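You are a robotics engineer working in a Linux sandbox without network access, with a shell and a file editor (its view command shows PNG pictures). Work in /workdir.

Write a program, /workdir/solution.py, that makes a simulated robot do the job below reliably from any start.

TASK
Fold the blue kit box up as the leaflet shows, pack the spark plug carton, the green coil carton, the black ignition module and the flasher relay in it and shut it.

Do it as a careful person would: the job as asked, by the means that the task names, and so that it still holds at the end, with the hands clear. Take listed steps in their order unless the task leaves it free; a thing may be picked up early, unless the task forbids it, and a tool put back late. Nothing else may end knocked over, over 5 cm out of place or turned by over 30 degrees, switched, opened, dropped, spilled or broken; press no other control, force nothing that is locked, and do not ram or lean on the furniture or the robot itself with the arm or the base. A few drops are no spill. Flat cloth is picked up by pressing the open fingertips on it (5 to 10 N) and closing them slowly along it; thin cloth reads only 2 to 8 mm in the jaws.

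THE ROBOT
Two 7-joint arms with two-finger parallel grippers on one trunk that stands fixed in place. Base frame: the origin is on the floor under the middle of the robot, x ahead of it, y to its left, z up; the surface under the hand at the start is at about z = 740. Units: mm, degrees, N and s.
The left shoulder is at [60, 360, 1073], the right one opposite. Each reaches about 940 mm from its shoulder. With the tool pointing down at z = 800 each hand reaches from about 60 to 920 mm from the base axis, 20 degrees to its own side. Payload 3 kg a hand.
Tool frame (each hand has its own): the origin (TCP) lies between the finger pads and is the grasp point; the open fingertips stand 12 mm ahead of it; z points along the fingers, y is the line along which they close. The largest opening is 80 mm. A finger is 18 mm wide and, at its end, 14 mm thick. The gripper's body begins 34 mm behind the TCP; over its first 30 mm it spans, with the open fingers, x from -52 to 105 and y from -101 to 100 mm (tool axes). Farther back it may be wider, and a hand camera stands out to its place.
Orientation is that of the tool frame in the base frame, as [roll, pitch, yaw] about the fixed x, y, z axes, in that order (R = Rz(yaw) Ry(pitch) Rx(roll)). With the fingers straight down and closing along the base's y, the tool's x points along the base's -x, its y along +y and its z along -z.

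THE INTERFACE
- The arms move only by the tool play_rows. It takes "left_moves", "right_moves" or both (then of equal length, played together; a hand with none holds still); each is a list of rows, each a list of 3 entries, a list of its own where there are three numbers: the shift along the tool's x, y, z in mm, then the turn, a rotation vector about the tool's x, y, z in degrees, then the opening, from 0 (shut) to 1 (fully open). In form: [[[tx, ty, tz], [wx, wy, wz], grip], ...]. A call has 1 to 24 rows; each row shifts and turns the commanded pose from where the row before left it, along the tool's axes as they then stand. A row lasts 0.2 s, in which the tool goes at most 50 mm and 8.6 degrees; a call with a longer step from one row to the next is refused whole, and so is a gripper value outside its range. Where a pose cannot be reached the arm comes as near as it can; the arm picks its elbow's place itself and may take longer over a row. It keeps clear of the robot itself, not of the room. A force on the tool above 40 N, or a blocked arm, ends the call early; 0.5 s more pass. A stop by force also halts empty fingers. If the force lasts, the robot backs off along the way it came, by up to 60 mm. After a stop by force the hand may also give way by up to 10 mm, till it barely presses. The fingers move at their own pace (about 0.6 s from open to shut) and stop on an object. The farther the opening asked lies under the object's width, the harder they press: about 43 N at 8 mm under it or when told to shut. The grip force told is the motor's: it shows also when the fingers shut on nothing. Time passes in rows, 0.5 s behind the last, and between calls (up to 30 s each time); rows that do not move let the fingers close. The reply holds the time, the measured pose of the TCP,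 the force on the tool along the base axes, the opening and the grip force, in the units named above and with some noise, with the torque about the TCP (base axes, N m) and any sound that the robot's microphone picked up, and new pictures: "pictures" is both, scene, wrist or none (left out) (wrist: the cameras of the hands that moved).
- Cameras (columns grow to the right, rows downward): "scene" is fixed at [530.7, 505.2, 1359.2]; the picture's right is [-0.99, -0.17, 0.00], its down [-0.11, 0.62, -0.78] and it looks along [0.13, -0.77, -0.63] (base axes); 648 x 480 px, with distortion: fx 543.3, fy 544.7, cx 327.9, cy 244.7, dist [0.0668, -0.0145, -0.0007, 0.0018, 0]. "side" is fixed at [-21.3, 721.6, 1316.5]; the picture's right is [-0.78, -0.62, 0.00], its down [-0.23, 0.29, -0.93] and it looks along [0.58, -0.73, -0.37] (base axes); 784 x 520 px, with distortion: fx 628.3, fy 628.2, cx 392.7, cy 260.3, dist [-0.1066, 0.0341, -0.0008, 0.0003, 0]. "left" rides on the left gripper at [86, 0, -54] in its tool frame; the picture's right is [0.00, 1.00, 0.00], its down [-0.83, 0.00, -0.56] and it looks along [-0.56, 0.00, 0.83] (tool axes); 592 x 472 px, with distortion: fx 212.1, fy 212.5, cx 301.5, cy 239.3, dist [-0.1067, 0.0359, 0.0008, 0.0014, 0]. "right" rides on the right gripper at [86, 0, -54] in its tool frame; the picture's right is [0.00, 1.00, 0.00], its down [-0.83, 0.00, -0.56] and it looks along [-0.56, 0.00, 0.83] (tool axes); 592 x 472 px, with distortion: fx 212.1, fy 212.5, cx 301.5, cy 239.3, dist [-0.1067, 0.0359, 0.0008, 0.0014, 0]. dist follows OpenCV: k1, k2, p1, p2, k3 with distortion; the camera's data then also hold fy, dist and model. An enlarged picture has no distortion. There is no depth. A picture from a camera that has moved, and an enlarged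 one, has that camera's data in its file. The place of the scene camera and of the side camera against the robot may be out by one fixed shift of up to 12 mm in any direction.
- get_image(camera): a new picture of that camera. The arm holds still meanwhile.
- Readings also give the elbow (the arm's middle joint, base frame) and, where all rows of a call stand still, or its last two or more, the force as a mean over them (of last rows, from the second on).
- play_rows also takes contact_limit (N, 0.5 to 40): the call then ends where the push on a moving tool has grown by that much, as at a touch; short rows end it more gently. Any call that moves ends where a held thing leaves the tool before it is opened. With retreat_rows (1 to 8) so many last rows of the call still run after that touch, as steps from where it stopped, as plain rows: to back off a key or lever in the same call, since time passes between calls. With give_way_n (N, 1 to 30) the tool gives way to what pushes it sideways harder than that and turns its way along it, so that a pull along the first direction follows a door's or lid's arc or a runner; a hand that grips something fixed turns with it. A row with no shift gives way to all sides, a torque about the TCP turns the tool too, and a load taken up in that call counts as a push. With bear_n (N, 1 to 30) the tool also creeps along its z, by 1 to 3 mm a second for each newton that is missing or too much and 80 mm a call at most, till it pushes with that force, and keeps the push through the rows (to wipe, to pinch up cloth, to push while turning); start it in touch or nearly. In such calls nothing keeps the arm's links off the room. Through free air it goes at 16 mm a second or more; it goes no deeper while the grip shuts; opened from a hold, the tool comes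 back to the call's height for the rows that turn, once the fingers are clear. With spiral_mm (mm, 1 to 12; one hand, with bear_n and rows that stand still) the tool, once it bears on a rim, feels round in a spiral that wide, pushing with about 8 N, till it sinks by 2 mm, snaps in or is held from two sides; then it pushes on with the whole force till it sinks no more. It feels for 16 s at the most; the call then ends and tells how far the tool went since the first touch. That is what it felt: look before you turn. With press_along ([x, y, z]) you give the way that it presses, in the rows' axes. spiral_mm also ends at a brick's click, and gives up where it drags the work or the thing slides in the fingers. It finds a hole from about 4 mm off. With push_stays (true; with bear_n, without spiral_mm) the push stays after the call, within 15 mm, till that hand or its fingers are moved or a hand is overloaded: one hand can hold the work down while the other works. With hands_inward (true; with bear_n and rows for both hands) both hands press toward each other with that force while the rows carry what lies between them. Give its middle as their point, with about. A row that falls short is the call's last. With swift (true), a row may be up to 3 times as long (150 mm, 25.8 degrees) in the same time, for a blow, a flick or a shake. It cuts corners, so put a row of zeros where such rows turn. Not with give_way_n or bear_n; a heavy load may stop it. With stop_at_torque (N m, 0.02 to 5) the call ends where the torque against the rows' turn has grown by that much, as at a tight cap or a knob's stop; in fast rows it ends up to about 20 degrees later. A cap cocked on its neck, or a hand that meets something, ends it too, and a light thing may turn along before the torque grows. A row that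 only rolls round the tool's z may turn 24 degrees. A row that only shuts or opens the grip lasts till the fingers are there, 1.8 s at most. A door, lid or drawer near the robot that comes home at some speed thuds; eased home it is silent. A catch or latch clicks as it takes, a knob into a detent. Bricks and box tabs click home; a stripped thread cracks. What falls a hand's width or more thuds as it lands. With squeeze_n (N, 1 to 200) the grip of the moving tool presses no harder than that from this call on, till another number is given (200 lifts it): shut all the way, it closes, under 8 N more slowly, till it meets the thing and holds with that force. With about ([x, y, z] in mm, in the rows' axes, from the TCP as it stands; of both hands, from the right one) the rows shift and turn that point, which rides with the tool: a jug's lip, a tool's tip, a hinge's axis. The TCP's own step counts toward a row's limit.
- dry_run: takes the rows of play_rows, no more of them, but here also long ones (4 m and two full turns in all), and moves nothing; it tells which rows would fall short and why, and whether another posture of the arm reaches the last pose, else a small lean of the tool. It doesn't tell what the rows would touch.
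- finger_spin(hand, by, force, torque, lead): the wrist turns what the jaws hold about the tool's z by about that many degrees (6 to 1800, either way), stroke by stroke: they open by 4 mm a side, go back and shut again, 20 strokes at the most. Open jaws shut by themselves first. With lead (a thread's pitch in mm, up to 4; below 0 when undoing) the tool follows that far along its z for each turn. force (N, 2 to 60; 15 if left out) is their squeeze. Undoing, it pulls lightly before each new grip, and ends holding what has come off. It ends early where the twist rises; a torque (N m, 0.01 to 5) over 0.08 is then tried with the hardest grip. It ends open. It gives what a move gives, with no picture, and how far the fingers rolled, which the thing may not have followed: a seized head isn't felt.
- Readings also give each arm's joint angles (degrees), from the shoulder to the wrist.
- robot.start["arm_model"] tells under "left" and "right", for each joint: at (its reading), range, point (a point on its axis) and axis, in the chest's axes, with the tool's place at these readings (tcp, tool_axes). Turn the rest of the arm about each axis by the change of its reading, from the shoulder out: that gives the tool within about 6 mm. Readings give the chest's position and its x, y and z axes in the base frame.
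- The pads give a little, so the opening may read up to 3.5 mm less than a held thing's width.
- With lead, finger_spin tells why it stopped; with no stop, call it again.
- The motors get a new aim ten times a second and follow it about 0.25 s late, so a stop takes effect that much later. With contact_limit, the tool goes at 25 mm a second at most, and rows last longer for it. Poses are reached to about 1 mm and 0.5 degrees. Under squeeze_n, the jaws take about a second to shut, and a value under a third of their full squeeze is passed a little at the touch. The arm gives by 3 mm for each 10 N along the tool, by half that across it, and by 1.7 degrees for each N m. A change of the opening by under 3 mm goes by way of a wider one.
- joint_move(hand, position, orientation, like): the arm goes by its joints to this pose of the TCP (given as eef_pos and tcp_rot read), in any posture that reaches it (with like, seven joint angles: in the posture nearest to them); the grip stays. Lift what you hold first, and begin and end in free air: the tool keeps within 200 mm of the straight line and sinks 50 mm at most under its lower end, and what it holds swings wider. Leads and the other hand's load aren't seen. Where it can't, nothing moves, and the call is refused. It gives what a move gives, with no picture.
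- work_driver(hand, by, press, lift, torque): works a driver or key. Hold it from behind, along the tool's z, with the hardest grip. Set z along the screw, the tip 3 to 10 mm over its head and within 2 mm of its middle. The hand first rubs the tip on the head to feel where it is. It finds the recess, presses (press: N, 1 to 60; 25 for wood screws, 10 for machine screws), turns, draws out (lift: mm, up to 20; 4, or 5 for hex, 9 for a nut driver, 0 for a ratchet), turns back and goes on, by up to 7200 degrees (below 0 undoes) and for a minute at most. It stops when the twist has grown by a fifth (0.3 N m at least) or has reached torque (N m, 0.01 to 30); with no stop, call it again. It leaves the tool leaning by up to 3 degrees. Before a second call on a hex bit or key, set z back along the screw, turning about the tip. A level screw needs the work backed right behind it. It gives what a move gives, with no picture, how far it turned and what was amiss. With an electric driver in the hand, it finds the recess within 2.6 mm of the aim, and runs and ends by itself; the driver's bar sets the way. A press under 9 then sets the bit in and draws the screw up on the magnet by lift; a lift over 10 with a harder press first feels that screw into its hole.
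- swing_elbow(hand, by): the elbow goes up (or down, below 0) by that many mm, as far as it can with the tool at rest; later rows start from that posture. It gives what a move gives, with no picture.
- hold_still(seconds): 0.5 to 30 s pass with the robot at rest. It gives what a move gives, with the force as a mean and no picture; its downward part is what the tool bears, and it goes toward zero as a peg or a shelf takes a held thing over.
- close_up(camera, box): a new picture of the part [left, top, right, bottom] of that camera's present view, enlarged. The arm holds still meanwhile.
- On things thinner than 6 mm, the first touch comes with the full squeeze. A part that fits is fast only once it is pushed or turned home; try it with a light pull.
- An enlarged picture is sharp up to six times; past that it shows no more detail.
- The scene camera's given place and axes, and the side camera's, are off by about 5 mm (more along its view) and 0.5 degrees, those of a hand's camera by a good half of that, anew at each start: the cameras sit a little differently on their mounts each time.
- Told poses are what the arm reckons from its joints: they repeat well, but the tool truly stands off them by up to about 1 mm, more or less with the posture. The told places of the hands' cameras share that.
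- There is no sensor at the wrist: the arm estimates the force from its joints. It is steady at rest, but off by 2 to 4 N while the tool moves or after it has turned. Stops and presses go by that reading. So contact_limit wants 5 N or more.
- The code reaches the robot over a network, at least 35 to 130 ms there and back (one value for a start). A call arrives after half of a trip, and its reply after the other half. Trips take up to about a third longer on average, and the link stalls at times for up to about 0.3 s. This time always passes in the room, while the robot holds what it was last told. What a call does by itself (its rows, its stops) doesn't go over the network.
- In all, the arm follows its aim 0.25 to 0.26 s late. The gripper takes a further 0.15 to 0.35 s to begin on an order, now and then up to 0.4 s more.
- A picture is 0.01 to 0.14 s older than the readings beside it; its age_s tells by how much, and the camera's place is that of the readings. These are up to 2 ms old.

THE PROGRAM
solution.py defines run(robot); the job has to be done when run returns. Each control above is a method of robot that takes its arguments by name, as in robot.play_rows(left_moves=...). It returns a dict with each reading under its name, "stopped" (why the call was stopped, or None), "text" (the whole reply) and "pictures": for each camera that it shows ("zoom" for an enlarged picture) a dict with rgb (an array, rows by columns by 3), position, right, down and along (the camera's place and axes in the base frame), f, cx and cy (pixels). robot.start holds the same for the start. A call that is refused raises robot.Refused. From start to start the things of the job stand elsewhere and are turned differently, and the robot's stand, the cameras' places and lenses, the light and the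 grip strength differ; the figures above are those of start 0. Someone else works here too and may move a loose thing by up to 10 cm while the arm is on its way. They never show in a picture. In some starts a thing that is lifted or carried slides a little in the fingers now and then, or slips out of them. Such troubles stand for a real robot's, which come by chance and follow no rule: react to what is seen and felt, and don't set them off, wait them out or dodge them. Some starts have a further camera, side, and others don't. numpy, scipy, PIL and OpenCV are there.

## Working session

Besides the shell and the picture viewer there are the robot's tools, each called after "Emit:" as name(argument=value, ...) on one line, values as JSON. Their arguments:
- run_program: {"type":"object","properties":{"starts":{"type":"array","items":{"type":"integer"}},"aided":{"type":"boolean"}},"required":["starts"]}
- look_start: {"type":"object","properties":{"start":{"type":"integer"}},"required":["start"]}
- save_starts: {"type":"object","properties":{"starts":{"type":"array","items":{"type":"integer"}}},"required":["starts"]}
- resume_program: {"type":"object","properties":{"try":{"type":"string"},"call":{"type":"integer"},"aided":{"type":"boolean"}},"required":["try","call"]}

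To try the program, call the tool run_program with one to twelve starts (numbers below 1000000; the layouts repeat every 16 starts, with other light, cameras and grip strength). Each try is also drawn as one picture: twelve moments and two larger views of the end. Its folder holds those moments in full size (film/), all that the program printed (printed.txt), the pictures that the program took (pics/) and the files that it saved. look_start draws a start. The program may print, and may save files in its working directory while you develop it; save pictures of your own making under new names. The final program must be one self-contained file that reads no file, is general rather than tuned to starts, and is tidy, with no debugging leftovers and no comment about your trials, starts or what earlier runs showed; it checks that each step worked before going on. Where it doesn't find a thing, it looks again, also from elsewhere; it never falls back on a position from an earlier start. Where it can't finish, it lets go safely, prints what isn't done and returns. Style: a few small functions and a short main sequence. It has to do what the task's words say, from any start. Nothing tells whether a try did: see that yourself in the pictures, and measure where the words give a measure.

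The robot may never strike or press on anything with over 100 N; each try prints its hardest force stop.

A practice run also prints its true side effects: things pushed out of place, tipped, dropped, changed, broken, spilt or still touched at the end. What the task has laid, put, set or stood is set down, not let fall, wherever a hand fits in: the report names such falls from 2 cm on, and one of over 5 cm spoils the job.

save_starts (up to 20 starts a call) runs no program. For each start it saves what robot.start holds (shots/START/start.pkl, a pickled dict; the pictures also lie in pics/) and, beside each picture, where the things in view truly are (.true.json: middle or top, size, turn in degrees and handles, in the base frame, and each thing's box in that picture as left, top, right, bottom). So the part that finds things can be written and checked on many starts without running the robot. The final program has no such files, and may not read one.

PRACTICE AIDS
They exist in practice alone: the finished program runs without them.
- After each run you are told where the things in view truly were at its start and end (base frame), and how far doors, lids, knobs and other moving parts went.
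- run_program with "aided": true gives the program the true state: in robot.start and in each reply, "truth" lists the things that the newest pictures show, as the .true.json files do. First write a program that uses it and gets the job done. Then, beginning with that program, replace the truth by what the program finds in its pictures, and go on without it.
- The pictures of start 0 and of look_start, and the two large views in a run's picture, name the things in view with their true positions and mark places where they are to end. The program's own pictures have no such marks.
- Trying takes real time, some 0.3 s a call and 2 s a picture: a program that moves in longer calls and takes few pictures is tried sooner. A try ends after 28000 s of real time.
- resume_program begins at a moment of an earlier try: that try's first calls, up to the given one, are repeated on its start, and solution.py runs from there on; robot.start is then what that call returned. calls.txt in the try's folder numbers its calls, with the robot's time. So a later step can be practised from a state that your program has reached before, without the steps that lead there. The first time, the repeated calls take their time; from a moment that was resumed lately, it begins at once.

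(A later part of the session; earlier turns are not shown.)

```bash
cd /workdir && cat lf && ls runs/129_start215 && ./lf 129_start215 'STEP 9' 160 220
```

```text
#!/bin/bash
# lf RUNDIR FROM_REGEX NLINES [width]
grep -vE 'drift| parts |CLOSE #[0-9]+ 1[0-9]' /workdir/runs/$1/log.txt | awk "/$2/,0" | head -$3 | sed -E "s/ +/ /g; s/\[ /[/g; s/ (NS|FS|NFE|FFE|FW|WT|IW)=(8[5-9]|9[0-6])(\/(8[5-9]|9[0-6]))?\b//g; s/stopped in row [0-9]+ \([a-z ]*\): the force on the to[a-z]* //; s/the force on the tool passed its limit at//; s/\(the readings are from after the stop\)//; s/; the commanded pose is now the me[a-z ]*//" | cut -c1-${4:-190}
arms.txt
calls.txt
d0006_box.pkl
d0006_parts.pkl
d0017_parts.pkl
d0037_box.pkl
d0037_parts.pkl
d0058_box.pkl
d0058_parts.pkl
d0061_box.pkl
d0061_parts.pkl
d0128_mount.pkl
d0162_mount.pkl
d0165_box.pkl
d0165_parts.pkl
d0178_box.pkl
d0191_box.pkl
d0203_box.pkl
d0203_parts.pkl
d0224_box.pkl
d0224_parts.pkl
d0236_box.pkl
d0249_box.pkl
d0259_box.pkl
d0259_parts.pkl
d0275_box.pkl
d0291_box.pkl
d0294_box.pkl
d0317_box.pkl
d0334_box.pkl
d0334_parts.pkl
d0352_box.pkl
d0376_box.pkl
d0427_box.pkl
d0440_box.pkl
d0440_parts.pkl
d0452_box.pkl
d0464_box.pkl
d0472_box.pkl
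d0475_box.pkl
d0483_box.pkl
d0499_box.pkl
d0499_parts.pkl
d0521_box.pkl
d0536_box.pkl
d0544_box.pkl
d0602_box.pkl
d0615_box.pkl
d0615_parts.pkl
d0627_box.pkl
d0653_box.pkl
d0668_box.pkl
d0671_box.pkl
d0684_box.pkl
d0687_box.pkl
d0702_box.pkl
d0719_box.pkl
d0719_parts.pkl
d0731_box.pkl
d0783_box.pkl
d0798_box.pkl
d0798_parts.pkl
d0806_parts.pkl
d0818_box.pkl
d0818_parts.pkl
d0825_parts.pkl
d0854_box.pkl
d0854_parts.pkl
d0862_parts.pkl
d0886_box.pkl
d0886_parts.pkl
d0899_parts.pkl
d0926_box.pkl
d0926_parts.pkl
d0932_parts.pkl
d0953_box.pkl
d0953_parts.pkl
d0976_box.pkl
d0976_parts.pkl
d0988_box.pkl
d1040_box.pkl
film
film.png
log.txt
pics
printed.txt
solution.py
state0.pkl
state1.pkl
state10.pkl
state11.pkl
state2.pkl
state3.pkl
state4.pkl
state5.pkl
state6.pkl
state7.pkl
state8.pkl
state9.pkl
STEP 9 pack #783 t=1160 real 1299
 #798 t=1178 box lr [599.6 -124.5 178.3] err [-0.4 -1.5 0.3] BW=37/34 flap=44/43 NBE=90/92 NWG=91/89 FBE=91/90 FWG=93/91
 #812 pick spark plug carton right [727.9 -546. 762. ] roll -45 lean 10 w 52.4
 TROUBLE #812 the spark plug carton is not properly in the jaws [('pack', 1196), ('relocate', 852), ('g', 1371), ('pick', 724)]
 #818 t=1203 box lr [599.8 -124.5 178.3] err [-0.2 -1.5 0.3] BW=37/34 flap=44/43 NBE=90/92 NWG=91/89 FBE=91/90 FWG=93/91
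 #830 pick spark plug carton right [775. -485. 762.] roll -26 lean -0 w 23.2
 #844 put spark plug carton [638.8 -125.7 763.5]
 #854 t=1249 box lr [600.3 -124.2 178.3] err [0.3 -2.2 0.3] BW=37/34 flap=44/43 NBE=90/92 NWG=91/89 FBE=91/90 FWG=93/91
 #867 pick coil carton right [620.4 -528. 774. ] roll 0 lean -0 w 43.7
 #879 put coil carton [592.1 -163. 775.5]
 #886 t=1289 box lr [600.7 -124.4 178.2] err [0.7 -2.4 0.2] BW=37/34 flap=44/43 NBE=90/92 NWG=91/89 FBE=91/90 FWG=93/91
 #904 pick ignition module left [640. 244. 762.] roll -111 lean 0 w 38.1
 #914 put ignition module [586.5 -97.9 763.5]
 #926 t=1333 box lr [600.7 -123.6 178.2] err [0.7 -0.6 0.2] BW=37/34 flap=44/43 NBE=90/92 NWG=91/89 FBE=91/90 FWG=93/91
 #937 pick flasher relay left [538.6 202.5 762. ] roll -24 lean -0 w 29.8
 #947 put flasher relay [542.4 -129.8 763.5]
 #953 t=1366 box lr [599.7 -123.7 178.3] err [-0.3 -0.7 0.3] BW=37/34 flap=44/43 NBE=90/92 NWG=91/89 FBE=91/90 FWG=93/91
STEP 10 shut_lid #963 t=1380 real 1489
 #976 t=1394 box lr [600.2 -124.1 178.4] err [0.2 -1.1 0.4] BW=37/34 flap=44/43 NBE=90/92 NWG=91/89 FBE=91/90 FWG=93/91
 #988 t=1408 box l [599.9 -124.1 178.2] err [-0.1 -1.1 0.2] BW=37 flap=44/43 NBE=90 NWG=91/89 FBE=91 FWG=93
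 #1040 t=1510 box r [600.3 -121.3 177.7] err [-0.7 -1.3 -0.3] BW=88 lid=94/92 flap=58/88 NBE=90/90 NWG=91/89 FBE=91 FWG=93
END #1040 t=1510 real 1598
```

```bash
cd /workdir && cat src/a_core.py src/b_model.py
```

```text
"""Fold the kit box from its flat blank, pack the four parts in it and shut it.

Units are mm, degrees and N. The box frame has its origin on the table under the middle of
the floor panel, +y toward the lid and +x toward the side that faces the robot at work.
"""
from collections import namedtuple
from contextlib import suppress
from itertools import product

import cv2
import numpy as np
from scipy.ndimage import label, map_coordinates
from scipy.optimize import least_squares
from scipy.spatial.distance import cdist
from scipy.spatial.transform import Rotation

X, Y, Z = np.eye(3)
TABLE = 740.0
CARD = 1.5
TIP = 12.5  # from the TCP to the fingers' ends
JAW = 80.0
WORK_AREA = (670, -200)  # about the middle of the table
WORK_POSE = (590, -110, 180)  # where the box suits both arms
LOOKOUTS = [((583, 200), (583, -420)), ((673, 200), (673, -450)), ((620, -20), (560, -480))]  # left and right hand
DIVIDE = -150  # parts left of this y are the left hand's
MIDDLE = (0, 60, 0)  # the blank's centre of mass
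TRIES = 6  # for each step
DRAG_GAIN = 1.3  # card lags behind the fingers that slide it

Way = namedtuple('Way', 'place axes gap step', defaults=(None, None, None, 40))


class Trouble(Exception):
    """A move or a step did not go as planned."""


class Slip(Trouble):
    """What a hand held has left it."""


def turn(axis, degrees):
    return Rotation.from_rotvec(np.multiply(axis, degrees), degrees=True).as_matrix()


def polar(radius, degrees):
    return radius * np.array([np.cos(np.radians(degrees)), np.sin(np.radians(degrees))])


def wrap(degrees, period=360):
    return (degrees + period / 2) % period - period / 2


def tool(camera_side, lean=0):
    """Axes of a hand that points down, its top leaning toward its camera's side."""
    upright = np.c_[camera_side, np.cross(-Z, camera_side), -Z]
    return turn(np.cross(Z, camera_side), lean) @ upright


def leading_edge(axes, out):
    """The lower edge of the shut fingers' end that faces against the direction out, in tool axes."""
    corners = np.array([(x, y, TIP) for x in (-9, 9) for y in (-14, 14)])
    for direction in (out, Z):
        along = corners @ axes.T @ direction
        corners = corners[along < along.min() + 0.1]
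    return corners.mean(0)


# ---------------------------------------------------------------- moving

class Hand:
    """One arm: its commanded pose, its last readings and its camera's correction."""

    def __init__(self, robot, name):
        self.robot, self.name, self.side = robot, name, 1 if name == 'left' else -1
        self.reply, self.clicks, self.laden = robot.start, 0, False
        self.gap = float(np.clip(self.read('width'), 0, JAW))
        self.place, self.axes = self.measured()
        self.mount, self.gains = np.zeros(6), np.ones(3, np.float32)

    def read(self, key):
        return np.array(self.reply[f'{self.name}_{key}'], float)

    def measured(self):
        return self.read('eef_pos'), Rotation.from_euler('xyz', self.read('tcp_rot'), degrees=True).as_matrix()

    def undrift(self):
        """Bring the commanded pose of a hand in free air back to the measured one."""
        place, axes = self.measured()
        twist = Rotation.from_matrix(axes.T @ self.axes).as_rotvec(degrees=True)
        self.place = place + np.clip(self.place - place, -0.8, 0.8)
        self.axes = axes @ turn(np.clip(twist, -0.4, 0.4), 1)

    def rows(self, ways, swing):
        """The rows that lead through the waypoints, each with the pose it ends at."""
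        place, axes, gap, rows = self.place, self.axes, self.gap, []
        for way in ways:
            shift = np.zeros(3) if way.place is None else way.place - place
            twist = np.zeros(3) if way.axes is None else Rotation.from_matrix(axes.T @ way.axes).as_rotvec(degrees=True)
            gap = gap if way.gap is None else way.gap
            count = int(max(np.linalg.norm(shift) / way.step, np.linalg.norm(twist) / swing)) + 1
            for _ in range(count):
                row = [(axes.T @ shift / count).tolist(), (twist / count).tolist(), float(gap / JAW)]
                place, axes = place + shift / count, axes @ turn(twist, 1 / count)
                rows.append((row, (place, axes, gap)))
        return rows

    def roll(self, axes):
        """The hand's turn about the vertical, counted within the range of its wrist."""
        return wrap(np.degrees(np.arctan2(-axes[1, 0], -axes[0, 0])) + 75 * self.side) - 75 * self.side

    def strain(self, axes):
        """How far these axes turn the wrist from its easiest posture."""
        return abs(self.roll(axes) + 30 * self.side)

    def route(self, way, height):
        """Waypoints that lead up to that height over the table, and across to above the given one."""
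        start, above = (np.r_[place[:2], max(place[2], TABLE + height)] for place in (self.place, way.place))
        rolls = self.roll(self.axes), self.roll(way.axes)
        halfway = [Way((start + above) / 2, turn(Z, np.diff(rolls)[0] / 2) @ self.axes)] if np.ptp(rolls) > 150 else []
        return [Way(start), *halfway, Way(above, way.axes, way.gap)]

    def reaches(self, way):
        shoulder = np.array([60, 360 * self.side, 1073])
        if np.linalg.norm(way.place - 300 * way.axes[:, 2] - shoulder) > 775:
            return False
        rows = self.rows([step._replace(step=4000) for step in (*self.route(way, 110), way)], swing=360)
        return 'fall short' not in self.robot.dry_run(**{f'{self.name}_moves': [row for row, _ in rows]})['text']

    def travel(self, way, height=110):
        self.move(*self.route(way, height), roaming=True)

    def posture(self, angles):
        """The tool's pose at these joint angles, followed by how far the elbow lies left of the shoulder-wrist line."""
        model, axes, origin, joints = self.robot.start['arm_model'][self.name], np.eye(3), np.zeros(3), []
        for angle, zero, point, axis in zip(angles, model['at'], model['point'], model['axis']):
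            joints.append(axes @ point + origin)
            axes = axes @ turn(axis, angle - zero)
            origin = joints[-1] - axes @ point
        leftward = np.cross(Z, joints[6] - joints[0])
        return np.r_[joints[6], 300 * axes.ravel(), (joints[3] - joints[0]) @ leftward / np.linalg.norm(leftward)]

    def take_posture(self, angles):
        flip = 180 * (angles[1] < 0)  # the shoulder has two ways to point the upper arm
        like = [wrap(angles[0] + flip), abs(angles[1]), wrap(angles[2] + flip), *angles[3:]]
        orientation = Rotation.from_matrix(self.axes).as_euler('xyz', degrees=True)
        with suppress(self.robot.Refused):
            self.reply = self.robot.joint_move(hand=self.name, position=self.place.tolist(),
                                               orientation=orientation.tolist(), like=[*map(float, like)])
            if self.reply['stopped']:
                self.place, self.axes = self.measured()
                raise Trouble(self.reply['stopped'])

    def mind_elbow(self, bound_for):
        """Swing the wandering elbow to the left, off the wall and the other forearm; small swings leave the hand still."""
        angles = taken = self.read('joint angles')
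        *pose, tilt = self.posture(angles)
        wanted = 150 if self.name == 'left' else np.interp(min(self.place[1], bound_for[1]), (-550, -280), (180, 75))
        if abs(tilt - wanted) > 35 or angles[1] < 0:
            for goal in np.linspace(tilt, wanted, 16):
                angles = least_squares(lambda trial: self.posture(trial) - [*pose, goal], angles, method='lm').x
                if goal == wanted or angles[1] > 0 and np.abs(angles - taken).max() > 10:
                    self.take_posture(taken := angles)

    def move(self, *ways, **options):
        return play({self: ways}, **options)

    def grip(self, gap, squeeze=200):
        self.move(Way(gap=gap), squeeze_n=squeeze)

    def rise(self, height):
        if self.place[2] < TABLE + height:
            self.move(Way(np.r_[self.place[:2], TABLE + height]))
            self.undrift()

    def press(self, force, gap=None):
        """Bear straight down, and keep bearing until this hand moves again."""
        self.move(*[Way(gap=gap)] * 4, bear_n=force, push_stays=True, press_along=(self.axes.T @ -Z).tolist())


def play(plans, swing=8, roaming=False, **options):
    """Lead each hand through its waypoints, both at once. True if a feeling move touched."""
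    rows = {hand: hand.rows(ways, swing) for hand, ways in plans.items()}
    count, batch = max(map(len, rows.values())), 3 if roaming else 24
    for own in rows.values():
        own += [([[0, 0, 0], [0, 0, 0], own[-1][0][2]], own[-1][1])] * (count - len(own))
    for first in range(0, count, batch):
        parts = {hand: own[first:first + batch] for hand, own in rows.items()}
        moves = {f'{hand.name}_moves': [row for row, _ in part] for hand, part in parts.items()}
        reply = next(iter(plans)).robot.play_rows(**moves, **options)
        fault = reply['stopped'] or ('out of reach' in reply['text'] and 'out of reach')
        for hand, part in parts.items():
            hand.reply, hand.clicks = reply, hand.clicks + reply['text'].count('click')
            hand.place, hand.axes, hand.gap = part[-1][1]
            if fault or 'bear_n' in options:
                hand.place, hand.axes = hand.measured()
        if fault and 'left the tool' in fault:
            raise Slip(fault)
        if reply['stopped'] and 'contact_limit' in options:
            return True
        if fault:
            raise Trouble(fault)
        for hand, ways in plans.items() if roaming else ():
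            hand.mind_elbow(ways[-1].place)
            hand.undrift()
    return False


# ---------------------------------------------------------------- the things

Panel = namedtuple('Panel', 'parent out hinge outline')  # hinge: the crease's distance along out
SIDES = {'near': 1, 'far': -1}


def mirrored(*corners):
    return [*corners, *[(-x, y) for x, y in corners[::-1]]]


def trapezium(half0, y0, half1, y1):
    return mirrored((half0, y0), (half1, y1))


def blank_panels():
    """The blank as it lies flat, parents before their children."""
    panels = {
        'floor': Panel('table', Y, 0, trapezium(86, -74.5, 86, 74.5)),
        'front wall': Panel('floor', -Y, 74.5, trapezium(87, -74.5, 87, -127)),
        'wall top': Panel('front wall', -Y, 127, trapezium(85, -127, 85, -131.5)),
        'inner wall': Panel('wall top', -Y, 131.5, mirrored((84.5, -131.5), (81, -183), (66, -183), (66, -185), (30, -185), (30, -183))),
        'back wall': Panel('floor', Y, 74.5, trapezium(86, 74.5, 86, 127)),
        'lid': Panel('back wall', Y, 127, trapezium(83, 127, 83, 269)),
        'flap': Panel('lid', Y, 269, trapezium(78.5, 269, 67, 314))}
    for end, sign in SIDES.items():
        for name, parent, out, hinge, outline in (
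                ('side', 'floor', sign * X, 86, [(86, -72), (138.5, -72), (138.5, 72), (86, 72)]),
                ('front ear', f'{end} side', -Y, 72, [(88.3, -72), (137, -72), (137, -113), (127, -132.5), (88.3, -132.5)]),
                ('back ear', f'{end} side', Y, 72, [(88.3, 72), (137, 72), (137, 110), (127, 129), (88.3, 129)]),
                ('wing', 'lid', sign * X, 83, [(83, 132.5), (94, 135), (104, 141), (112, 149), (120, 161), (128, 182),
                                               (128, 247), (83, 265)])):
            panels[f'{end} {name}'] = Panel(parent, out, hinge, np.multiply(outline, (sign, 1)))
    return panels


def rim_points(outline, spacing=5):
    corners = np.c_[outline, np.full(len(outline), CARD / 2)]
    return np.concatenate([np.linspace(a, b, int(np.linalg.norm(b - a) / spacing) + 1, endpoint=False)
                           for a, b in zip(corners, np.roll(corners, 1, 0))])


PANELS = blank_panels()
RIMS = {name: rim_points(panel.outline) for name, panel in PANELS.items()}


def branch(name):
    """A panel and all that hang on it."""
    return [name, *[beyond for child, panel in PANELS.items() if panel.parent == name for beyond in branch(child)]]


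class Box:
    """The kit box: its pose (x, y, yaw) on the table and how far each crease is folded."""

    def __init__(self, pose, angles=None):
        self.pose = np.array(pose, float)
        self.angles = angles or dict.fromkeys(PANELS, 0.0)

    def axes(self):
        return turn(Z, self.pose[2])

    def point(self, local):
        return np.asarray(local) @ self.axes().T + [*self.pose[:2], TABLE]

    def at(self, local, axes, contact=TIP * Z, gap=None, step=40):
        """The waypoint that brings the hand's contact point to a point of the box frame."""
        axes = self.axes() @ axes
        return Way(self.point(local) - axes @ contact, axes, gap, step)

    def holds(self, points, margin):
        local = (points - self.point((0, 0, 0))) @ self.axes()
        return self.angles['front wall'] > 70 and (np.abs(local[:, :2]) + margin < (85, 69)).all()

    def panels(self, eye):
        """For each panel, points round the face that is turned to the eye."""
        frames, points = {'table': (self.axes(), self.point((0, 0, 0)))}, []
        for name, panel in PANELS.items():
            axes, origin = frames[panel.parent]
            crease = panel.hinge * panel.out + CARD / 2 * Z
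            own = axes @ turn((panel.out[1], -panel.out[0], 0), self.angles[name])
            frames[name] = own, origin + (axes - own) @ crease
            rim = RIMS[name] @ own.T + frames[name][1]
            points.append(rim + CARD / 2 * np.sign(own[:, 2] @ (eye - rim[0])) * own[:, 2])
        return points

    def rims(self, eye):
        return np.concatenate(self.panels(eye))

    def on_outline(self, eye):
        """Which rim points stand against the background, seen from the eye."""
        shadow, cells = np.zeros((1400, 1400), np.uint8), []
        for rays in (rim - eye for rim in self.panels(eye)):
            cells.append(np.clip(rays[:, :2] / np.maximum(-rays[:, 2:], 1) * (eye[2] - TABLE) + 700, 5, 1395))
            cv2.fillConvexPoly(shadow, cv2.convexHull(np.int32(cells[-1] + 0.5)), 1)
        inner = cv2.erode(cv2.dilate(shadow, np.ones((5, 5))), np.ones((9, 9)))
        return map_coordinates(inner, np.concatenate(cells).T[::-1], order=0) == 0


class Part:
    """A thing to pack. Its shapes (length, width, height, symmetry) are the ways it can rest."""

    def __init__(self, name, colour, shapes, slot):
        self.name, self.colour, self.shapes, self.slot = name, colour, shapes, slot
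        self.shape, self.pose = shapes[0], None

    def rim(self, pose):
        """Points round the part's top, as high as the relay's pins if it is round."""
        corners = self.corners(pose)
        height = self.shape[2] + (10 if self.shape[3] < 90 else 1)
        return rim_points(corners[:len(corners) // 2, :2]) + (TABLE + height) * Z

    def corners(self, pose, shape=None):
        length, width, height, symmetry = shape or self.shape
        if symmetry < 90:
            plan = [polar(width / 2, angle) for angle in range(0, 360, 30)]
        else:
            plan = trapezium(length / 2, -width / 2, length / 2, width / 2)
        corners = np.array([(*corner, z) for z in (0, height) for corner in plan])
        return corners @ turn(Z, pose[2]).T + [*pose[:2], TABLE]


def kit_parts():
    """The parts in packing order, each with its pose in the box frame."""
    return [Part('spark plug carton', 'red', [(88, 24, 24, 180)], (-39, 0, 90)),
            Part('coil carton', 'green', [(45, 45, 45, 90)], (7, 39, 0)),
            Part('ignition module', 'black', [(62, 37, 22, 180), (62, 22, 37, 180)], (15, -26, 90)),
            Part('flasher relay', 'any', [(30, 30, 32, 15), (33, 29, 27, 180)], (58, 14, 0))]
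```

```bash
cd /workdir && awk '/#886 /,/#937 /' runs/129_start215/log.txt | cut -c1-330; sed -n '898,920p' runs/129_start215/calls.txt | cut -c1-330
```

```text
  #886 t=1289 box lr [ 600.7 -124.4  178.2] err [ 0.7 -2.4  0.2] FW=90/90 WT=90/93 IW=90 BW=37/34 flap=44/43 NS=93 NFE=90/90 NBE=90/92 NWG=91/89 FS=91 FFE=90 FBE=91/90 FWG=93/91
  #886 parts flasher[540 204 0]e[4 1 -7] ignition[639 241 65]e[4 8 -1]
  #899 parts ignition[640 244 69]e[5 10 3]
  #904 pick ignition module left [640. 244. 762.] roll -111 lean 0 w 38.1
  #914 put ignition module [586.5 -97.9 763.5]
  #926 t=1333 box lr [ 600.7 -123.6  178.2] err [ 0.7 -0.6  0.2] FW=90/90 WT=90/93 IW=90 BW=37/34 flap=44/43 NS=93 NFE=90/90 NBE=90/92 NWG=91/89 FS=91 FFE=90 FBE=91/90 FWG=93/91
  #926 parts flasher[540 204 15]e[4 1 -7]
  #932 parts flasher[538 202 -9]e[2 0 -1]
  #937 pick flasher relay left [538.6 202.5 762. ] roll -24 lean -0 w 29.8
898 1304.2 s joint_move
899 1304.2 s get_image
900 1304.6 s dry_run
901 1305.6 s play_rows
902 1307.0 s play_rows
903 1309.1 s play_rows
904 1310.3 s play_rows
905 1311.0 s dry_run
906 1312.6 s play_rows
907 1314.0 s play_rows
908 1315.1 s play_rows
909 1316.3 s play_rows
910 1317.2 s play_rows
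911 1318.0 s play_rows
912 1319.8 s play_rows
913 1321.0 s play_rows
914 1322.0 s play_rows
915 1323.6 s play_rows
916 1324.8 s play_rows
917 1325.9 s joint_move
918 1326.8 s joint_move
919 1327.9 s play_rows
920 1329.0 s joint_move
```

```bash
cd /workdir && cat src/dev.py src/dev0.py mk src/f_main.py
```

```text
# ======== dev harness
import pickle, builtins, os, time, traceback
np.set_printoptions(precision=1,suppress=True,linewidth=250)
def print(*a):
    with open('log.txt','a') as f: builtins.print(*a,file=f)
SHORT={n:''.join(w[0] for w in n.split()).upper() if ' ' in n else n for n in PANELS}; SHORT.update({'far wing':'FWG','near wing':'NWG'})
class Spy:
    def __init__(s,r): s.r=r; s.start={'arm_model':AM,**r.start}; s.Refused=r.Refused; s.T={}; s.fresh={}; s.n=0; s.t=r.start['t']; s.pics=[]; s.verbose=False; s.note(r.start)
    def note(s,r):
        tr=r.get('truth') or []
        if isinstance(tr,dict): tr=tr.get('things',tr)
        for t in tr:
            n=t['name'].replace('blue kit box ','').replace('right ','near ').replace('left ','far ').replace('lid ','').replace('black ','').replace('green ',''); s.T[n]=s.fresh[n]=t
    def __getattr__(s,k):
        def call(**kw):
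            s.n+=1
            try: r=getattr(s.r,k)(**kw)
            except s.Refused as e: print('    REFUSED #%d'%s.n,k,str(e)[:200]); raise
            if k=='get_image': s.note(r); s.pics.append((s.n,kw['camera'],r['pictures'][kw['camera']]))
            elif k!='dry_run':
                s.t=r['t']; s.fresh={}
                ex=[l[:150] for l in r['text'].split('\n') if not l.startswith(('t:','left_','right_','chest','left joints','right joints','stops so'))]
                hs=[h for h in ('left','right') if h+'_moves' in kw]
                F=max([np.linalg.norm(r[h+'_ft_force']) for h in hs]+[0])
                if r['stopped'] and 'contact_limit' not in kw or [e for e in ex if 'push stays' not in e and 'bear' not in e and 'as was asked' not in e] or (F>13 and 'bear_n' not in kw) or s.verbose: print('    #%d t=%.0f'%(s.n,s.t),r['stopped'] and r['stopped'][:50],ex[:3],*['%s %s F%s w%.1f'%(h[0],np.array(r[h+'_eef_pos']),np.array(r[h+'_ft_force']),r[h+'_width']) for h in hs])
                g=gap_between(r['left_joint angles'],r['right_joint angles']); door=r['right_elbow'][1]+412
                with open('arms.txt','a') as f: builtins.print(s.n,'%.0f %s'%g,'door %.0f'%door,k[0],*[np.int32(r[h+k]) for h in ('left_','right_') for k in ('eef_pos','elbow','joint angles')],file=f)
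                if g[0]<15 or door<15: print('    CLOSE #%d %.0f %s door %.0f'%(s.n,*g,door))
            return r
        return call
def spy(name,after):
    f=globals()[name]
    def g(*a,**k):
        try: r=f(*a,**k)
        except Trouble: after(None,*a,**k); raise
        after(r,*a,**k); return r
    globals()[name]=g
def dump(kind,views,**k):
    pickle.dump(dict(kind=kind,pics=[(v.hand.name,v.picture,v.hand.mount,v.hand.gains) for v in views],T=dict(SPY.T),fresh=set(SPY.fresh),room=CELL.room and tuple(CELL.room),**k),open('d%04d_%s.pkl'%(SPY.n,kind),'wb'))
_track=track
def track(box,views,*creases):
    dump('box',views,pose=box.pose,angles=dict(box.angles),creases=creases)
    try: _track(box,views,*creases)
    finally:
        t=SPY.fresh.get('blue kit box'); e=t and np.r_[box.pose[:2]-t['centre'][:2],wrap(box.pose[2]-t['yaw'])]
        print('  #%d t=%.0f box'%(SPY.n,SPY.t),''.join(v.hand.name[0] for v in views),box.pose,'err',e,' '.join('%s=%.0f%s'%(SHORT[n],a,'/%.0f'%SPY.fresh[n]['now'] if n in SPY.fresh else '') for n,a in box.angles.items() if abs(a)>3 or n in SPY.fresh and abs(SPY.fresh[n]['now'])>3))
_fp=find_parts
def find_parts(c,views,wanted):
    dump('parts',views,parts=[(p.pose,p.shape) for p in c.parts],wanted=[p.name for p in wanted])
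    F=_fp(c,views,wanted); o=['NOT:'+p.name.split()[0] for p in wanted if p not in F and len(views)>1]
    for p in F:
        t=SPY.fresh.get(p.name); o.append('%s%s%s%s'%(p.name.split()[0],np.int32(p.pose),'*'*p.shapes.index(p.shape),'e'+str(np.int32(np.round(np.r_[p.pose[:2]-t['centre'][:2],wrap(p.pose[2]-t['yaw'],p.shape[3])]))) if t else ''))
    print('  #%d parts'%SPY.n,' '.join(' '.join(o).split()).replace('[ ','[')); return F
spy('fit_mount',lambda r,h,b,v:(dump('mount',v,pose=b.pose),print('  mount',h.name,np.round(h.mount,2).tolist(),b.pose,SPY.T.get('blue kit box',{}).get('centre'),SPY.T.get('blue kit box',{}).get('yaw'))))
spy('pick',lambda r,c,h,p,square:print('  #%d pick'%SPY.n,p.name,h.name,h.place,'roll %.0f lean %.0f'%(h.roll(h.axes),-np.degrees(np.arcsin(h.axes[2,0]))),'w',h.read('width')))
spy('put',lambda r,c,h,p,w:print('  #%d put'%SPY.n,p.name,w and w.place))
spy('find_room',lambda r,v:print('  room',r and np.array(r)))
def state(c): return dict(box=(c.box.pose,c.box.angles),parts=[(p.pose,p.shape) for p in c.parts],room=c.room and tuple(c.room),hands=[(h.mount,h.gains,h.clicks) for h in c.hands])
def load(c,f):
    S=pickle.load(open(f,'rb')); c.box=Box(*S['box']); c.box.angles.setdefault('floor',0); c.room=Room(*S['room'])
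    for p,q in zip(c.parts,S['parts']): p.pose,p.shape=q
    for h,q in zip(c.hands,S['hands']): h.mount,h.gains,h.clicks=q
_ud=Hand.undrift
def ud(h):
    e=h.place-h.read('eef_pos'); _ud(h)
    if abs(e).max()>2: print('    drift #%d'%SPY.n,h.name[0],e)
Hand.undrift=ud
_lg=let_go
def let_go(c):
    import sys
    print('  TROUBLE #%d'%SPY.n,str(sys.exc_info()[1])[:150],[(f.name,f.lineno) for f in traceback.extract_tb(sys.exc_info()[2])][1:5]); _lg(c)
def run(robot):
    global SPY,CELL
    SPY=Spy(robot); SPY.Refused=robot.Refused; CELL=c=Cell(SPY); t0=time.time()
    try:
        if RESUME: load(c,RESUME)
        for i,step in list(enumerate(STEPS.values()))[FIRST:LAST]:
            print('STEP',i,step.__name__,'#%d t=%.0f real %.0f'%(SPY.n,SPY.t,time.time()-t0)); pickle.dump(state(c),open('state%d.pkl'%i,'wb'))
            SPY.verbose=i in VERBOSE
            def once(c):
                try: step(c)
                except Trouble as e: raise RuntimeError(e)
            attempt(c,step if NTRIES>1 else once)
        print('END #%d t=%.0f real %.0f'%(SPY.n,SPY.t,time.time()-t0)); pickle.dump(state(c),open('state%d.pkl'%(i+1),'wb'))
        withdraw(c)
    except Exception as e: print('#%d'%SPY.n,''.join(traceback.format_exception(e.__context__ or e))[-500:]); SPY.get_image(camera='scene')
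_sw=swing_by_flap
def swing_by_flap(box,h):
    def hs(**k):
        for cam in ('right','left','scene'): SPY.get_image(camera=cam)
        T=SPY.fresh; print('  upright #%d'%SPY.n,T.get('blue kit box',{}).get('centre'),[T.get(n,{}).get('now') for n in LID_CREASES],'reach',22.5+(np.array(T['flap']['centre'])-h.read('eef_pos'))@h.axes[:,2] if 'flap' in T else None,'F',h.read('ft_force'),'w',h.read('width'))
        del SPY.hold_still; return SPY.hold_still(**k)
    SPY.hold_still=hs
    try: _sw(box,h)
    finally: SPY.__dict__.pop('hold_still',None)

import pickle, builtins
np.set_printoptions(precision=1,suppress=True,linewidth=200)
def print(*a):
    with open('log.txt','a') as f: builtins.print(*a,file=f)
def run(robot):
    L,R=Hand(robot,'left'),Hand(robot,'right')
    play({L:[Way(np.array([600,40,1000.]),tool(-X))],R:[Way(np.array([600,-420,1000.]),tool(-X))]})
    out={}
    for h in (L,R):
        r=robot.get_image(camera=h.name); out[h.name]=(r['pictures'][h.name],r['truth'],h.measured())
    r=robot.close_up(camera='right',box=[150,50,450,300]); out['zoom']=r['pictures']['zoom']; print(r['text'],r['pictures']['zoom']['rgb'].shape)
    pickle.dump(out,open('survey.pkl','wb'))
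    for w in (Way(np.array([900,-520,762.]),step=4000),Way(np.array([700,-520,762.]),tool(Y),step=4000),Way(np.array([700,-520,762.]),turn(Z,-140)@tool(-X),step=4000)):
        r=robot.dry_run(right_moves=[x for x,_ in R.rows([w],400)]); print({k:v for k,v in r.items() if k not in('truth',)})
#!/bin/bash
# mk FIRST LAST [resume_state] [tries] [verbose]
cd /workdir; cat src/[a-f]_*.py src/arms.py src/dev.py > solution.py
echo "FIRST,LAST,RESUME,NTRIES,VERBOSE=${1:-0},${2:-99},'${3:+/workdir/runs/$3/state$1.pkl}',${4:-1},[$5]" >> solution.py; python3 -c "import solution"


# ---------------------------------------------------------------- the job

STEPS = {
    'sliding the blank into reach': slide_blank,
    'calibrating the cameras': calibrate,
    'folding the sides': fold_sides,
    'folding the front ears': fold_front_ears,
    'locking the front wall': fold_front,
    'folding the back ears': fold_back_ears,
    'folding the back wall': fold_back_wall,
    'folding the wings and the flap': fold_wings_and_flap,
    'raising the lid': raise_lid,
    'packing the parts': pack,
    'shutting the lid': shut_lid}


def let_go(cell):
    """Set down what a hand holds, and lift both hands clear."""
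    for hand in cell.hands:
        with suppress(Trouble, cell.robot.Refused):
            if hand.laden and hand.read('width') > 10:
                hand.move(Way(np.r_[hand.place[:2], TABLE + TIP + 3], step=4), contact_limit=6)
            if hand.gap < 10:
                hand.grip(min(JAW, hand.read('width') + 8))
        hand.laden = False
    with suppress(Trouble, cell.robot.Refused):
        play({hand: [Way(hand.place + 60 * Z, step=10)] for hand in cell.hands})


def attempt(cell, step):
    """Look the table over and do a step; after trouble, let go and begin it again."""
    for tries_left in reversed(range(TRIES)):
        try:
            survey(cell)
            if cell.box.angles['far side'] > 70 and cell.box.angles['back wall'] < 15:
                square_up(cell)
            return step(cell)
        except (Trouble, cell.robot.Refused):
            let_go(cell)
            if not tries_left:
                raise


def run(robot):
    cell = Cell(robot)
    for done, step in enumerate(STEPS.values()):
        try:
            attempt(cell, step)
        except (Trouble, robot.Refused) as trouble:
            print(f'Stopped: {trouble}. Not done: {", ".join(list(STEPS)[done:])}.')
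            break
    with suppress(Trouble, robot.Refused):
        withdraw(cell)
```

```bash
cd /workdir && cat src/c_see.py && ls runs/129_start215/pics | tail -40 | tr '\n' ' '; grep -h "ignition" runs/12[279]_*/log.txt | grep -A1 -B0 -E "parts ignition[^ ]* [^ ]* [^ ]* [^ ]* [^ ]*$" | cut -c1-150 | head -70
```

```text
# ---------------------------------------------------------------- seeing

COLOURS = {  # lowest and highest (warmth, greenness), once the light's cast is taken out
    'wood': ((0.125, -0.03), (0.25, 0.05)), 'card': ((-1, -0.08), (-0.14, 0.03)), 'grey': ((-0.06, -0.035), (0.07, 0.035)),
    'red': ((0.05, -1), (1, -0.1)), 'green': ((-1, 0.09), (1, 1))}


class Room(namedtuple('Room', 'front rear wall end easel easel_from easel_to')):
    """The table's long edges (x), its two ends (y) and the foot of the leaflet's easel (x, y, y)."""

    def on_table(self, points, margin=0):
        x, y = points[..., 0], points[..., 1]
        beside_easel = (x < self.easel - margin) | (y < self.easel_from - margin) | (y > self.easel_to + margin)
        return beside_easel & (np.min([x - self.front, self.rear - x, y - self.wall, self.end - y], 0) > margin)

    def leaflet(self):
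        return np.array([(self.easel + z / 4, y, TABLE + z) for y in (self.easel_from, self.easel_to) for z in (0, 150)])


def depth_in_blue(blueness):
    """Each pixel's signed distance from the edge of the blue, which is put halfway up the local contrast."""
    blueness, window = np.minimum(blueness, 0.25), np.ones((9, 9))
    level = np.clip((0.25 + cv2.erode(blueness, window)) / 2, 0.03, 0.16)
    blue = cv2.resize(blueness - level, None, fx=3, fy=3) > 0
    inside, outside = (cv2.distanceTransform(np.uint8(mask), cv2.DIST_L2, 5) for mask in (blue, ~blue))
    return cv2.resize(inside - outside, blueness.shape[::-1], interpolation=cv2.INTER_AREA) / 3


class View:
    """A new picture from a hand's camera, sorted by colour."""

    def __init__(self, hand):
        self.hand = hand
        self.picture = picture = hand.robot.get_image(camera=hand.name)['pictures'][hand.name]
        self.eye = np.array(picture['position'], float)
        self.axes = np.c_[picture['right'], picture['down'], picture['along']]
        self.lens = np.array([[picture['f'], 0, picture['cx']], [0, picture.get('fy', picture['f']), picture['cy']], [0, 0, 1]])
        self.distortion = np.array(picture.get('dist', np.zeros(5)), float)
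        rgb = cv2.GaussianBlur(picture['rgb'].astype(np.float32), (0, 0), 0.6) + 3
        self.ground, self.clear = self.trace(rgb.shape[:2])
        wood = rgb[self.clear & (np.abs(self.ground - WORK_AREA) < (150, 400)).all(2) & (rgb[..., 0] > 1.35 * rgb[..., 2])]
        if len(wood) > 5000:
            hand.gains = np.float32((0.42, 0.34, 0.24) / np.median(wood, axis=0))
        brightness = rgb @ hand.gains
        red, green, blue = cv2.split(rgb * hand.gains / brightness[..., None])
        tint = cv2.merge([red - blue, green - (red + blue) / 2])
        self.maps = {name: cv2.inRange(tint, *bounds) // 255 for name, bounds in COLOURS.items()}
        self.maps['black'] = self.maps['grey'] * (brightness < 0.6)
        things = cv2.morphologyEx(1 - self.maps['wood'] - self.maps['card'], cv2.MORPH_OPEN, np.ones((3, 3)))
        self.maps['any'] = cv2.morphologyEx(things, cv2.MORPH_CLOSE, np.ones((5, 5)))
        self.depth_in_card = depth = depth_in_blue(blue - red)
        contrast = np.hypot(*np.gradient(np.log(cv2.GaussianBlur(rgb.sum(2), (0, 0), 1.2))))
        self.maps['cover'] = np.clip(depth, -1, 1)
        self.maps['edge'] = np.clip(np.maximum(12 * contrast * (depth > -3), 2.5 - np.abs(depth)), 0.3, 1) - 0.5

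    def trace(self, shape):
        """Where each pixel looks on the table's plane, and which look down steeply and past the fingers."""
        pixels = np.float32(np.indices(shape)[::-1].transpose(1, 2, 0))
        flat = cv2.undistortPoints(pixels.reshape(-1, 1, 2), self.lens, self.distortion).reshape(pixels.shape)
        rays = np.dstack([flat, np.ones(shape)]) @ self.axes.T
        slope = rays[..., :2] / np.maximum(-rays[..., 2:], 1e-3)
        past_fingers = flat[..., 1] < np.where(np.abs(flat[..., 0]) < self.hand.gap / 250, 0.7, 0.24)
        return self.eye[:2] + slope * (self.eye[2] - TABLE), (np.linalg.norm(slope, axis=2) < 2) & past_fingers

    def project(self, points):
        ray = ((points - self.eye) @ self.axes - self.hand.mount[:3]) @ turn(self.hand.mount[3:], 1)
        flat = np.clip(ray[..., :2] / np.maximum(ray[..., 2:], 1e-3), -3, 3)
        k1, k2, p1, p2, k3 = self.distortion
        rr = (flat ** 2).sum(-1, keepdims=True)
        bent = flat * (1 + rr * (k1 + rr * (k2 + rr * k3)) + 2 * flat @ [[p2], [p1]]) + rr * (p2, p1)
        return bent @ self.lens[:2, :2] + self.lens[:2, 2]

    def sample(self, image, points, beyond=0.0):
        return map_coordinates(image, np.moveaxis(self.project(points), -1, 0)[::-1], float, order=1, cval=beyond)

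    def silhouette(self, *bodies, hollow=False):
        """A mask of the pixels that these convex sets of points cover, or only outline."""
        mask = np.zeros(self.clear.shape, np.uint8)
        for body in bodies:
            hull = cv2.convexHull(np.int32(16 * np.clip(self.project(body), -999, 1999)))
            if hollow:
                cv2.polylines(mask, [hull], True, 1, shift=4)
            else:
                cv2.fillConvexPoly(mask, hull, 1, shift=4)
        return mask

    def total(self, image, *bodies, hollow=False):
        mask = self.silhouette(*bodies, hollow=hollow)
        return cv2.mean(image, mask)[0] * cv2.countNonZero(mask)

    def mean(self, image, body):
        return self.total(image, body) / (1 + cv2.contourArea(cv2.convexHull(np.float32(self.project(body)))))

    def edge_distance(self, points):
        """How many pixels the points lie inside (+) or outside (-) the blue card's outline."""
        return self.sample(self.depth_in_card, points, 99)


def table_grid(spacing, height=0):
    xs, ys = np.arange(430, 1030, spacing), np.arange(-780, 380, spacing)
    return np.stack(np.meshgrid(xs, ys, TABLE + height, indexing='ij'), -1)[:, :, 0]


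def longest_run(flags, values):
    runs, count = label(flags)
    if not count:
        raise Trouble('the table does not look as expected')
    inside = values[runs == np.argmax(np.bincount(runs)[1:]) + 1]
    return inside[0], inside[-1]


def find_room(views):
    grid = table_grid(3)
    xs, ys = grid[:, 0, 0], grid[0, :, 1]
    wood, card = (np.max([view.sample(view.maps[name] * view.clear, grid) for view in views], 0) > 0.5 for name in ('wood', 'card'))
    wall, end = longest_run((wood | card)[(xs > 550) & (xs < 800)].mean(0) > 0.2, ys)
    across = (ys > wall) & (ys < end)
    front, rear = longest_run(wood[:, across].mean(1) > 0.1, xs)
    first, last = longest_run(across & (wood[(xs > 890) & (xs < 930)].mean(0) < 0.3), ys)
    leaflet = ~(wood | card)[:, (ys > first) & (ys < last)]
    easel, _ = longest_run((xs > 780) & (leaflet.mean(1) > 0.15), xs)
    return Room(front, rear, wall, end, easel - 5, first - 25, last + 25)


def misfit(distances, cap):
    """Rim points may lie hidden within the blue, so those outside it count for more."""
    return np.where(distances > 0, np.minimum(distances, cap), np.minimum(-distances, 2 * cap)).mean(-1)


def search_box(box, views):
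    """Put the box at the pose, anywhere on the table, whose outline fits the pictures best."""
    shifts = table_grid(14)[5:30, 25:68].reshape(-1, 1, 3) - TABLE * Z
    shape, above, found = Box((0, 0, 0), box.angles), 9 * TABLE * Z, []
    outline = shape.rims(above)[shape.on_outline(above)][::4]
    for yaw in range(0, 360, 5):
        costs = sum(misfit(view.edge_distance(outline @ turn(Z, -yaw) + shifts), 10) for view in views)
        found.append((costs.min(), *shifts[costs.argmin(), 0, :2], yaw))
    box.pose = np.array(min(found)[1:], float)


def likeness(box, view):
    """How well the card covers the blue, and how much of its rims lies on edges."""
    panels = box.panels(view.eye)
    return view.total(view.maps['cover'], *panels) / 4 + view.total(view.maps['edge'], *panels, hollow=True)


def scan_creases(box, views, names):
    """Try every angle for the named creases, one by one and all together."""
    def score(angles):
        change = sum(abs(angles[name] - expected[name]) for name in names)
        return sum(likeness(Box(box.pose, angles), view) for view in views) - 0.15 * change
    expected, singly = box.angles, [[name] for name in names]
    for group in [*singly[::-1], names, *singly] if len(names) > 1 else singly:
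        angles = np.arange(-35 if 'ear' in group[0] else 0, 120, 2.5)
        box.angles = max(box.angles, *[{**box.angles, **dict.fromkeys(group, angle)} for angle in angles], key=score)


def fit_outline(box, views, apply, spreads, scales):
    """Least squares on the card's outline; apply() sets the unknowns, which are expected within their spreads of 0."""
    def residuals(change, scale):
        apply(change * spreads)
        distances = np.concatenate([view.edge_distance(box.rims(view.eye)[shown[view]]) for view in views]) / scale
        return np.r_[distances / np.hypot(1, distances), change]
    change, shown = np.zeros(len(spreads)), {view: box.on_outline(view.eye) for view in views}
    for scale in scales:
        change = least_squares(lambda values: residuals(values - 1, scale), change + 1, max_nfev=20).x - 1
    apply(change * spreads)


def fit_box(box, views, scales):
    """Refine the box's pose and its folded creases; what the pictures do not show stays as it was."""
    pose, folded = box.pose, {name: angle for name, angle in box.angles.items() if abs(angle) > 10}

    def apply(change):
        box.pose = pose + change[:3]
        box.angles.update({name: angle + more for (name, angle), more in zip(folded.items(), change[3:])})
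    fit_outline(box, views, apply, np.r_[10, 10, 4, [5] * len(folded)], scales)


def fit_mount(hand, box, views):
    """Correct a camera's mounting so that its views of the flat blank agree with one another."""
    pose = box.pose

    def apply(change):
        box.pose, hand.mount = pose + change[:3], change[3:]
    fit_outline(box, views, apply, np.r_[10, 10, 4, [5] * 3, [0.5] * 3], (10, 4, 1.5))


def climb(score, start, steps):
    """The place of a score's nearest peak."""
    best, height = np.array(start, float), score(start)
    for scale in (1, 0.5, 0.25, 0.1):
        while True:
            trials = best + scale * np.r_[np.diag(steps), -np.diag(steps)]
            heights = [score(trial) for trial in trials]
            if max(heights) <= height:
                break
            best, height = trials[np.argmax(heights)], max(heights)
    return best


def colour_peaks(part, matching, room):
    """The few places on the table where most pixels match the part."""
    grid = table_grid(4, 0.7 * part.shape[2])
    colour = np.max([view.sample(image > 0.5, grid) for view, image in matching.items()], 0) * room.on_table(grid, -20)
    colour = cv2.GaussianBlur(colour, (0, 0), part.shape[0] / 12)
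    peaks = (colour == cv2.dilate(colour, np.ones((15, 15)))) & (colour > 0.03 + colour.max() / 4)
    return grid[peaks][np.argsort(-colour[peaks])[:4], :2]


def find_part(part, evidence, room):
    """Fit a part's outline wherever its colour shows, and keep the best fit. False if nothing is like it."""
    def cover(pose, shape):
        return sum(view.total(image, part.corners(pose, shape)) for view, image in matching.items())

    def quality(fit):
        return max(view.mean(image, part.corners(*fit)) for view, image in evidence.items())
    matching = {view: np.minimum(image, 0.35 + cv2.dilate(view.maps[part.colour], np.ones((11, 11))))
                for view, image in evidence.items()}
    candidates = []
    for middle in colour_peaks(part, matching, room):
        fits = [(climb(lambda pose: cover(pose, shape), (*middle, yaw), (6, 6, 15)), shape)
                for shape in part.shapes for yaw in range(0, shape[3], 45)]
        fits = [fit for fit in fits if quality(fit) > 0.4 and room.on_table(fit[0], -8)]
        if fits:  # to count as tipped over, a part must fit clearly better so
            candidates.append(max(fits, key=lambda fit: cover(*fit) - 0.15 * abs(cover(*fit)) * part.shapes.index(fit[1])))
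    part.pose, part.shape = max(candidates, key=quality, default=(part.pose, part.shape))
    return bool(candidates)


def find_parts(cell, views, wanted):
    """Those of the wanted parts that the views show; plain colours come first, and each part hides its pixels from the rest."""
    evidence = {}
    for view in views:
        vivid = view.maps['red'] + view.maps['green'] > 0
        thing = np.where(vivid | cell.room.on_table(view.ground, 4), 2.0 * view.maps['any'] - 1, 0.3 * view.maps['grey'])
        evidence[view] = cv2.blur(thing * view.clear * (vivid | (view.silhouette(cell.room.leaflet()) == 0)), (3, 3))
    found = set()
    for part in sorted(cell.parts, key=lambda part: (part in wanted, ('green', 'red', 'black', 'any').index(part.colour))):
        if part in wanted and find_part(part, evidence, cell.room):
            found.add(part)
        if part.pose is not None:
            for view, image in evidence.items():
                image[cv2.dilate(view.silhouette(part.corners(part.pose)), np.ones((7, 7))) > 0] = 0
    return found
789_left.json 789_left.png 820_right.json 820_right.png 821_left.json 821_left.png 822_scene.json 822_scene.png 841_right.json 841_right.png 855_left.json 855_left.png 856_right.json 856_right.png 865_right.json 865_right.png 876_left.json 876_left.png 877_right.json 877_right.png 884_right.json 884_right.png 913_left.json 913_left.png 914_right.json 914_right.png 922_right.json 922_right.png 945_left.json 945_left.png 946_right.json 946_right.png 959_left.json 959_left.png 986_left.json 986_left.png 987_right.json 987_right.png 993_left.json 993_left.png   #747 parts ignition[687 117 30]e[2 0 -1]
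  #752 pick ignition module left [687.5 117.8 762. ] roll 30 lean 0 w 37.5
--
  #55 parts ignition[586 167 -84]e[1 -8 -2]
  #60 pick ignition module left [586.6 167.1 762. ] roll -85 lean 0 w 37.7
--
  #746 parts ignition[585 189 2]e[3 0 1]
  #751 pick ignition module left [585.  189.9 762. ] roll 2 lean 0 w 37.4
--
  #108 parts ignition[836 167 52]e[3 -2 0]
  #115 pick ignition module left [836.4 167.9 762. ] roll 52 lean 20 w 37.5
--
  #754 parts ignition[785 200 0]e[1 2 1]
  #759 pick ignition module left [785.  200.6 762. ] roll 0 lean -0 w 37.5
--
  #706 parts ignition[672 183 52]e[0 1 0]
  #711 pick ignition module left [672.5 183.1 762. ] roll 52 lean -0 w 37.5
--
  #51 parts ignition[566 107 86]e[-4 -1 -1]
  #56 pick ignition module left [566.  107.1 762. ] roll -94 lean 0 w 37.6
--
  #726 parts ignition[665 131 90]e[-1 -1 0]
  #731 pick ignition module left [665.1 131.  762. ] roll -90 lean 0 w 37.6
--
  #69 parts ignition[585 85 -26]e[-2 0 -1]
  #74 pick ignition module left [585.5  85.5 762. ] roll -26 lean 0 w 37.5
--
  #777 parts ignition[769 125 91]e[-1 -2 0]
  #782 pick ignition module left [769.4 125.5 762. ] roll -88 lean -0 w 37.5
--
  #52 parts ignition[549 131 -47]e[1 2 1]
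  #57 pick ignition module left [549.1 131.  762. ] roll -47 lean 0 w 37.4
--
  #791 parts ignition[786 150 -1]e[1 0 -2]
  #796 pick ignition module left [786.1 150.5 762. ] roll -2 lean -0 w 37.7
--
  #819 parts ignition[646 -11 -56]e[2 -2 0]
  #824 pick ignition module left [646.7 -11.8 762. ] roll -71 lean -0 w 38.7
--
  #841 parts ignition[589 140 3]e[1 1 0]
  #846 pick ignition module left [589.1 140.  762. ] roll 4 lean 0 w 37.4
--
  #711 parts ignition[762 196 -84]e[0 0 0]
  #716 pick ignition module left [762.  196.5 762. ] roll -84 lean -0 w 37.5
--
  #104 parts ignition[625 178 -60]e[-3 -1 -1]
  #109 pick ignition module left [625.5 178.3 762. ] roll -60 lean 0 w 37.5
--
  #782 parts ignition[637 190 1]e[2 2 2]
  #787 pick ignition module left [637.5 190.5 762. ] roll 2 lean 0 w 37.5
--
  #77 parts ignition[605 147 11]e[-2 -1 -2]
  #82 pick ignition module left [605.5 147.1 762. ] roll 11 lean -0 w 37.7
--
  #755 parts ignition[664 145 -90]e[0 -2 -1]
  #760 pick ignition module left [664.4 145.1 762. ] roll -90 lean 0 w 37.4
--
  #899 parts ignition[640 244 69]e[5 10 3]
  #904 pick ignition module left [640. 244. 762.] roll -111 lean 0 w 38.1
--
  #46 parts ignition[589 138 47]e[-1 -2 1]
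  #51 pick ignition module left [589. 138. 762.] roll 47 lean -0 w 37.7
--
  #983 parts ignition[664 140 -90]e[0 -6 1]
  #988 pick ignition module left [664.5 140.5 762. ] roll -90 lean 0 w 37.5
--
  #1038 parts ignition[885 131 -33]e[2 -1 1]
  #1046 pick ignition module left [885.5 131.  762. ] roll -34 lean 20 w 37.5
--
  #1068 parts ignition[681 159 0]e[0 0 0]
```

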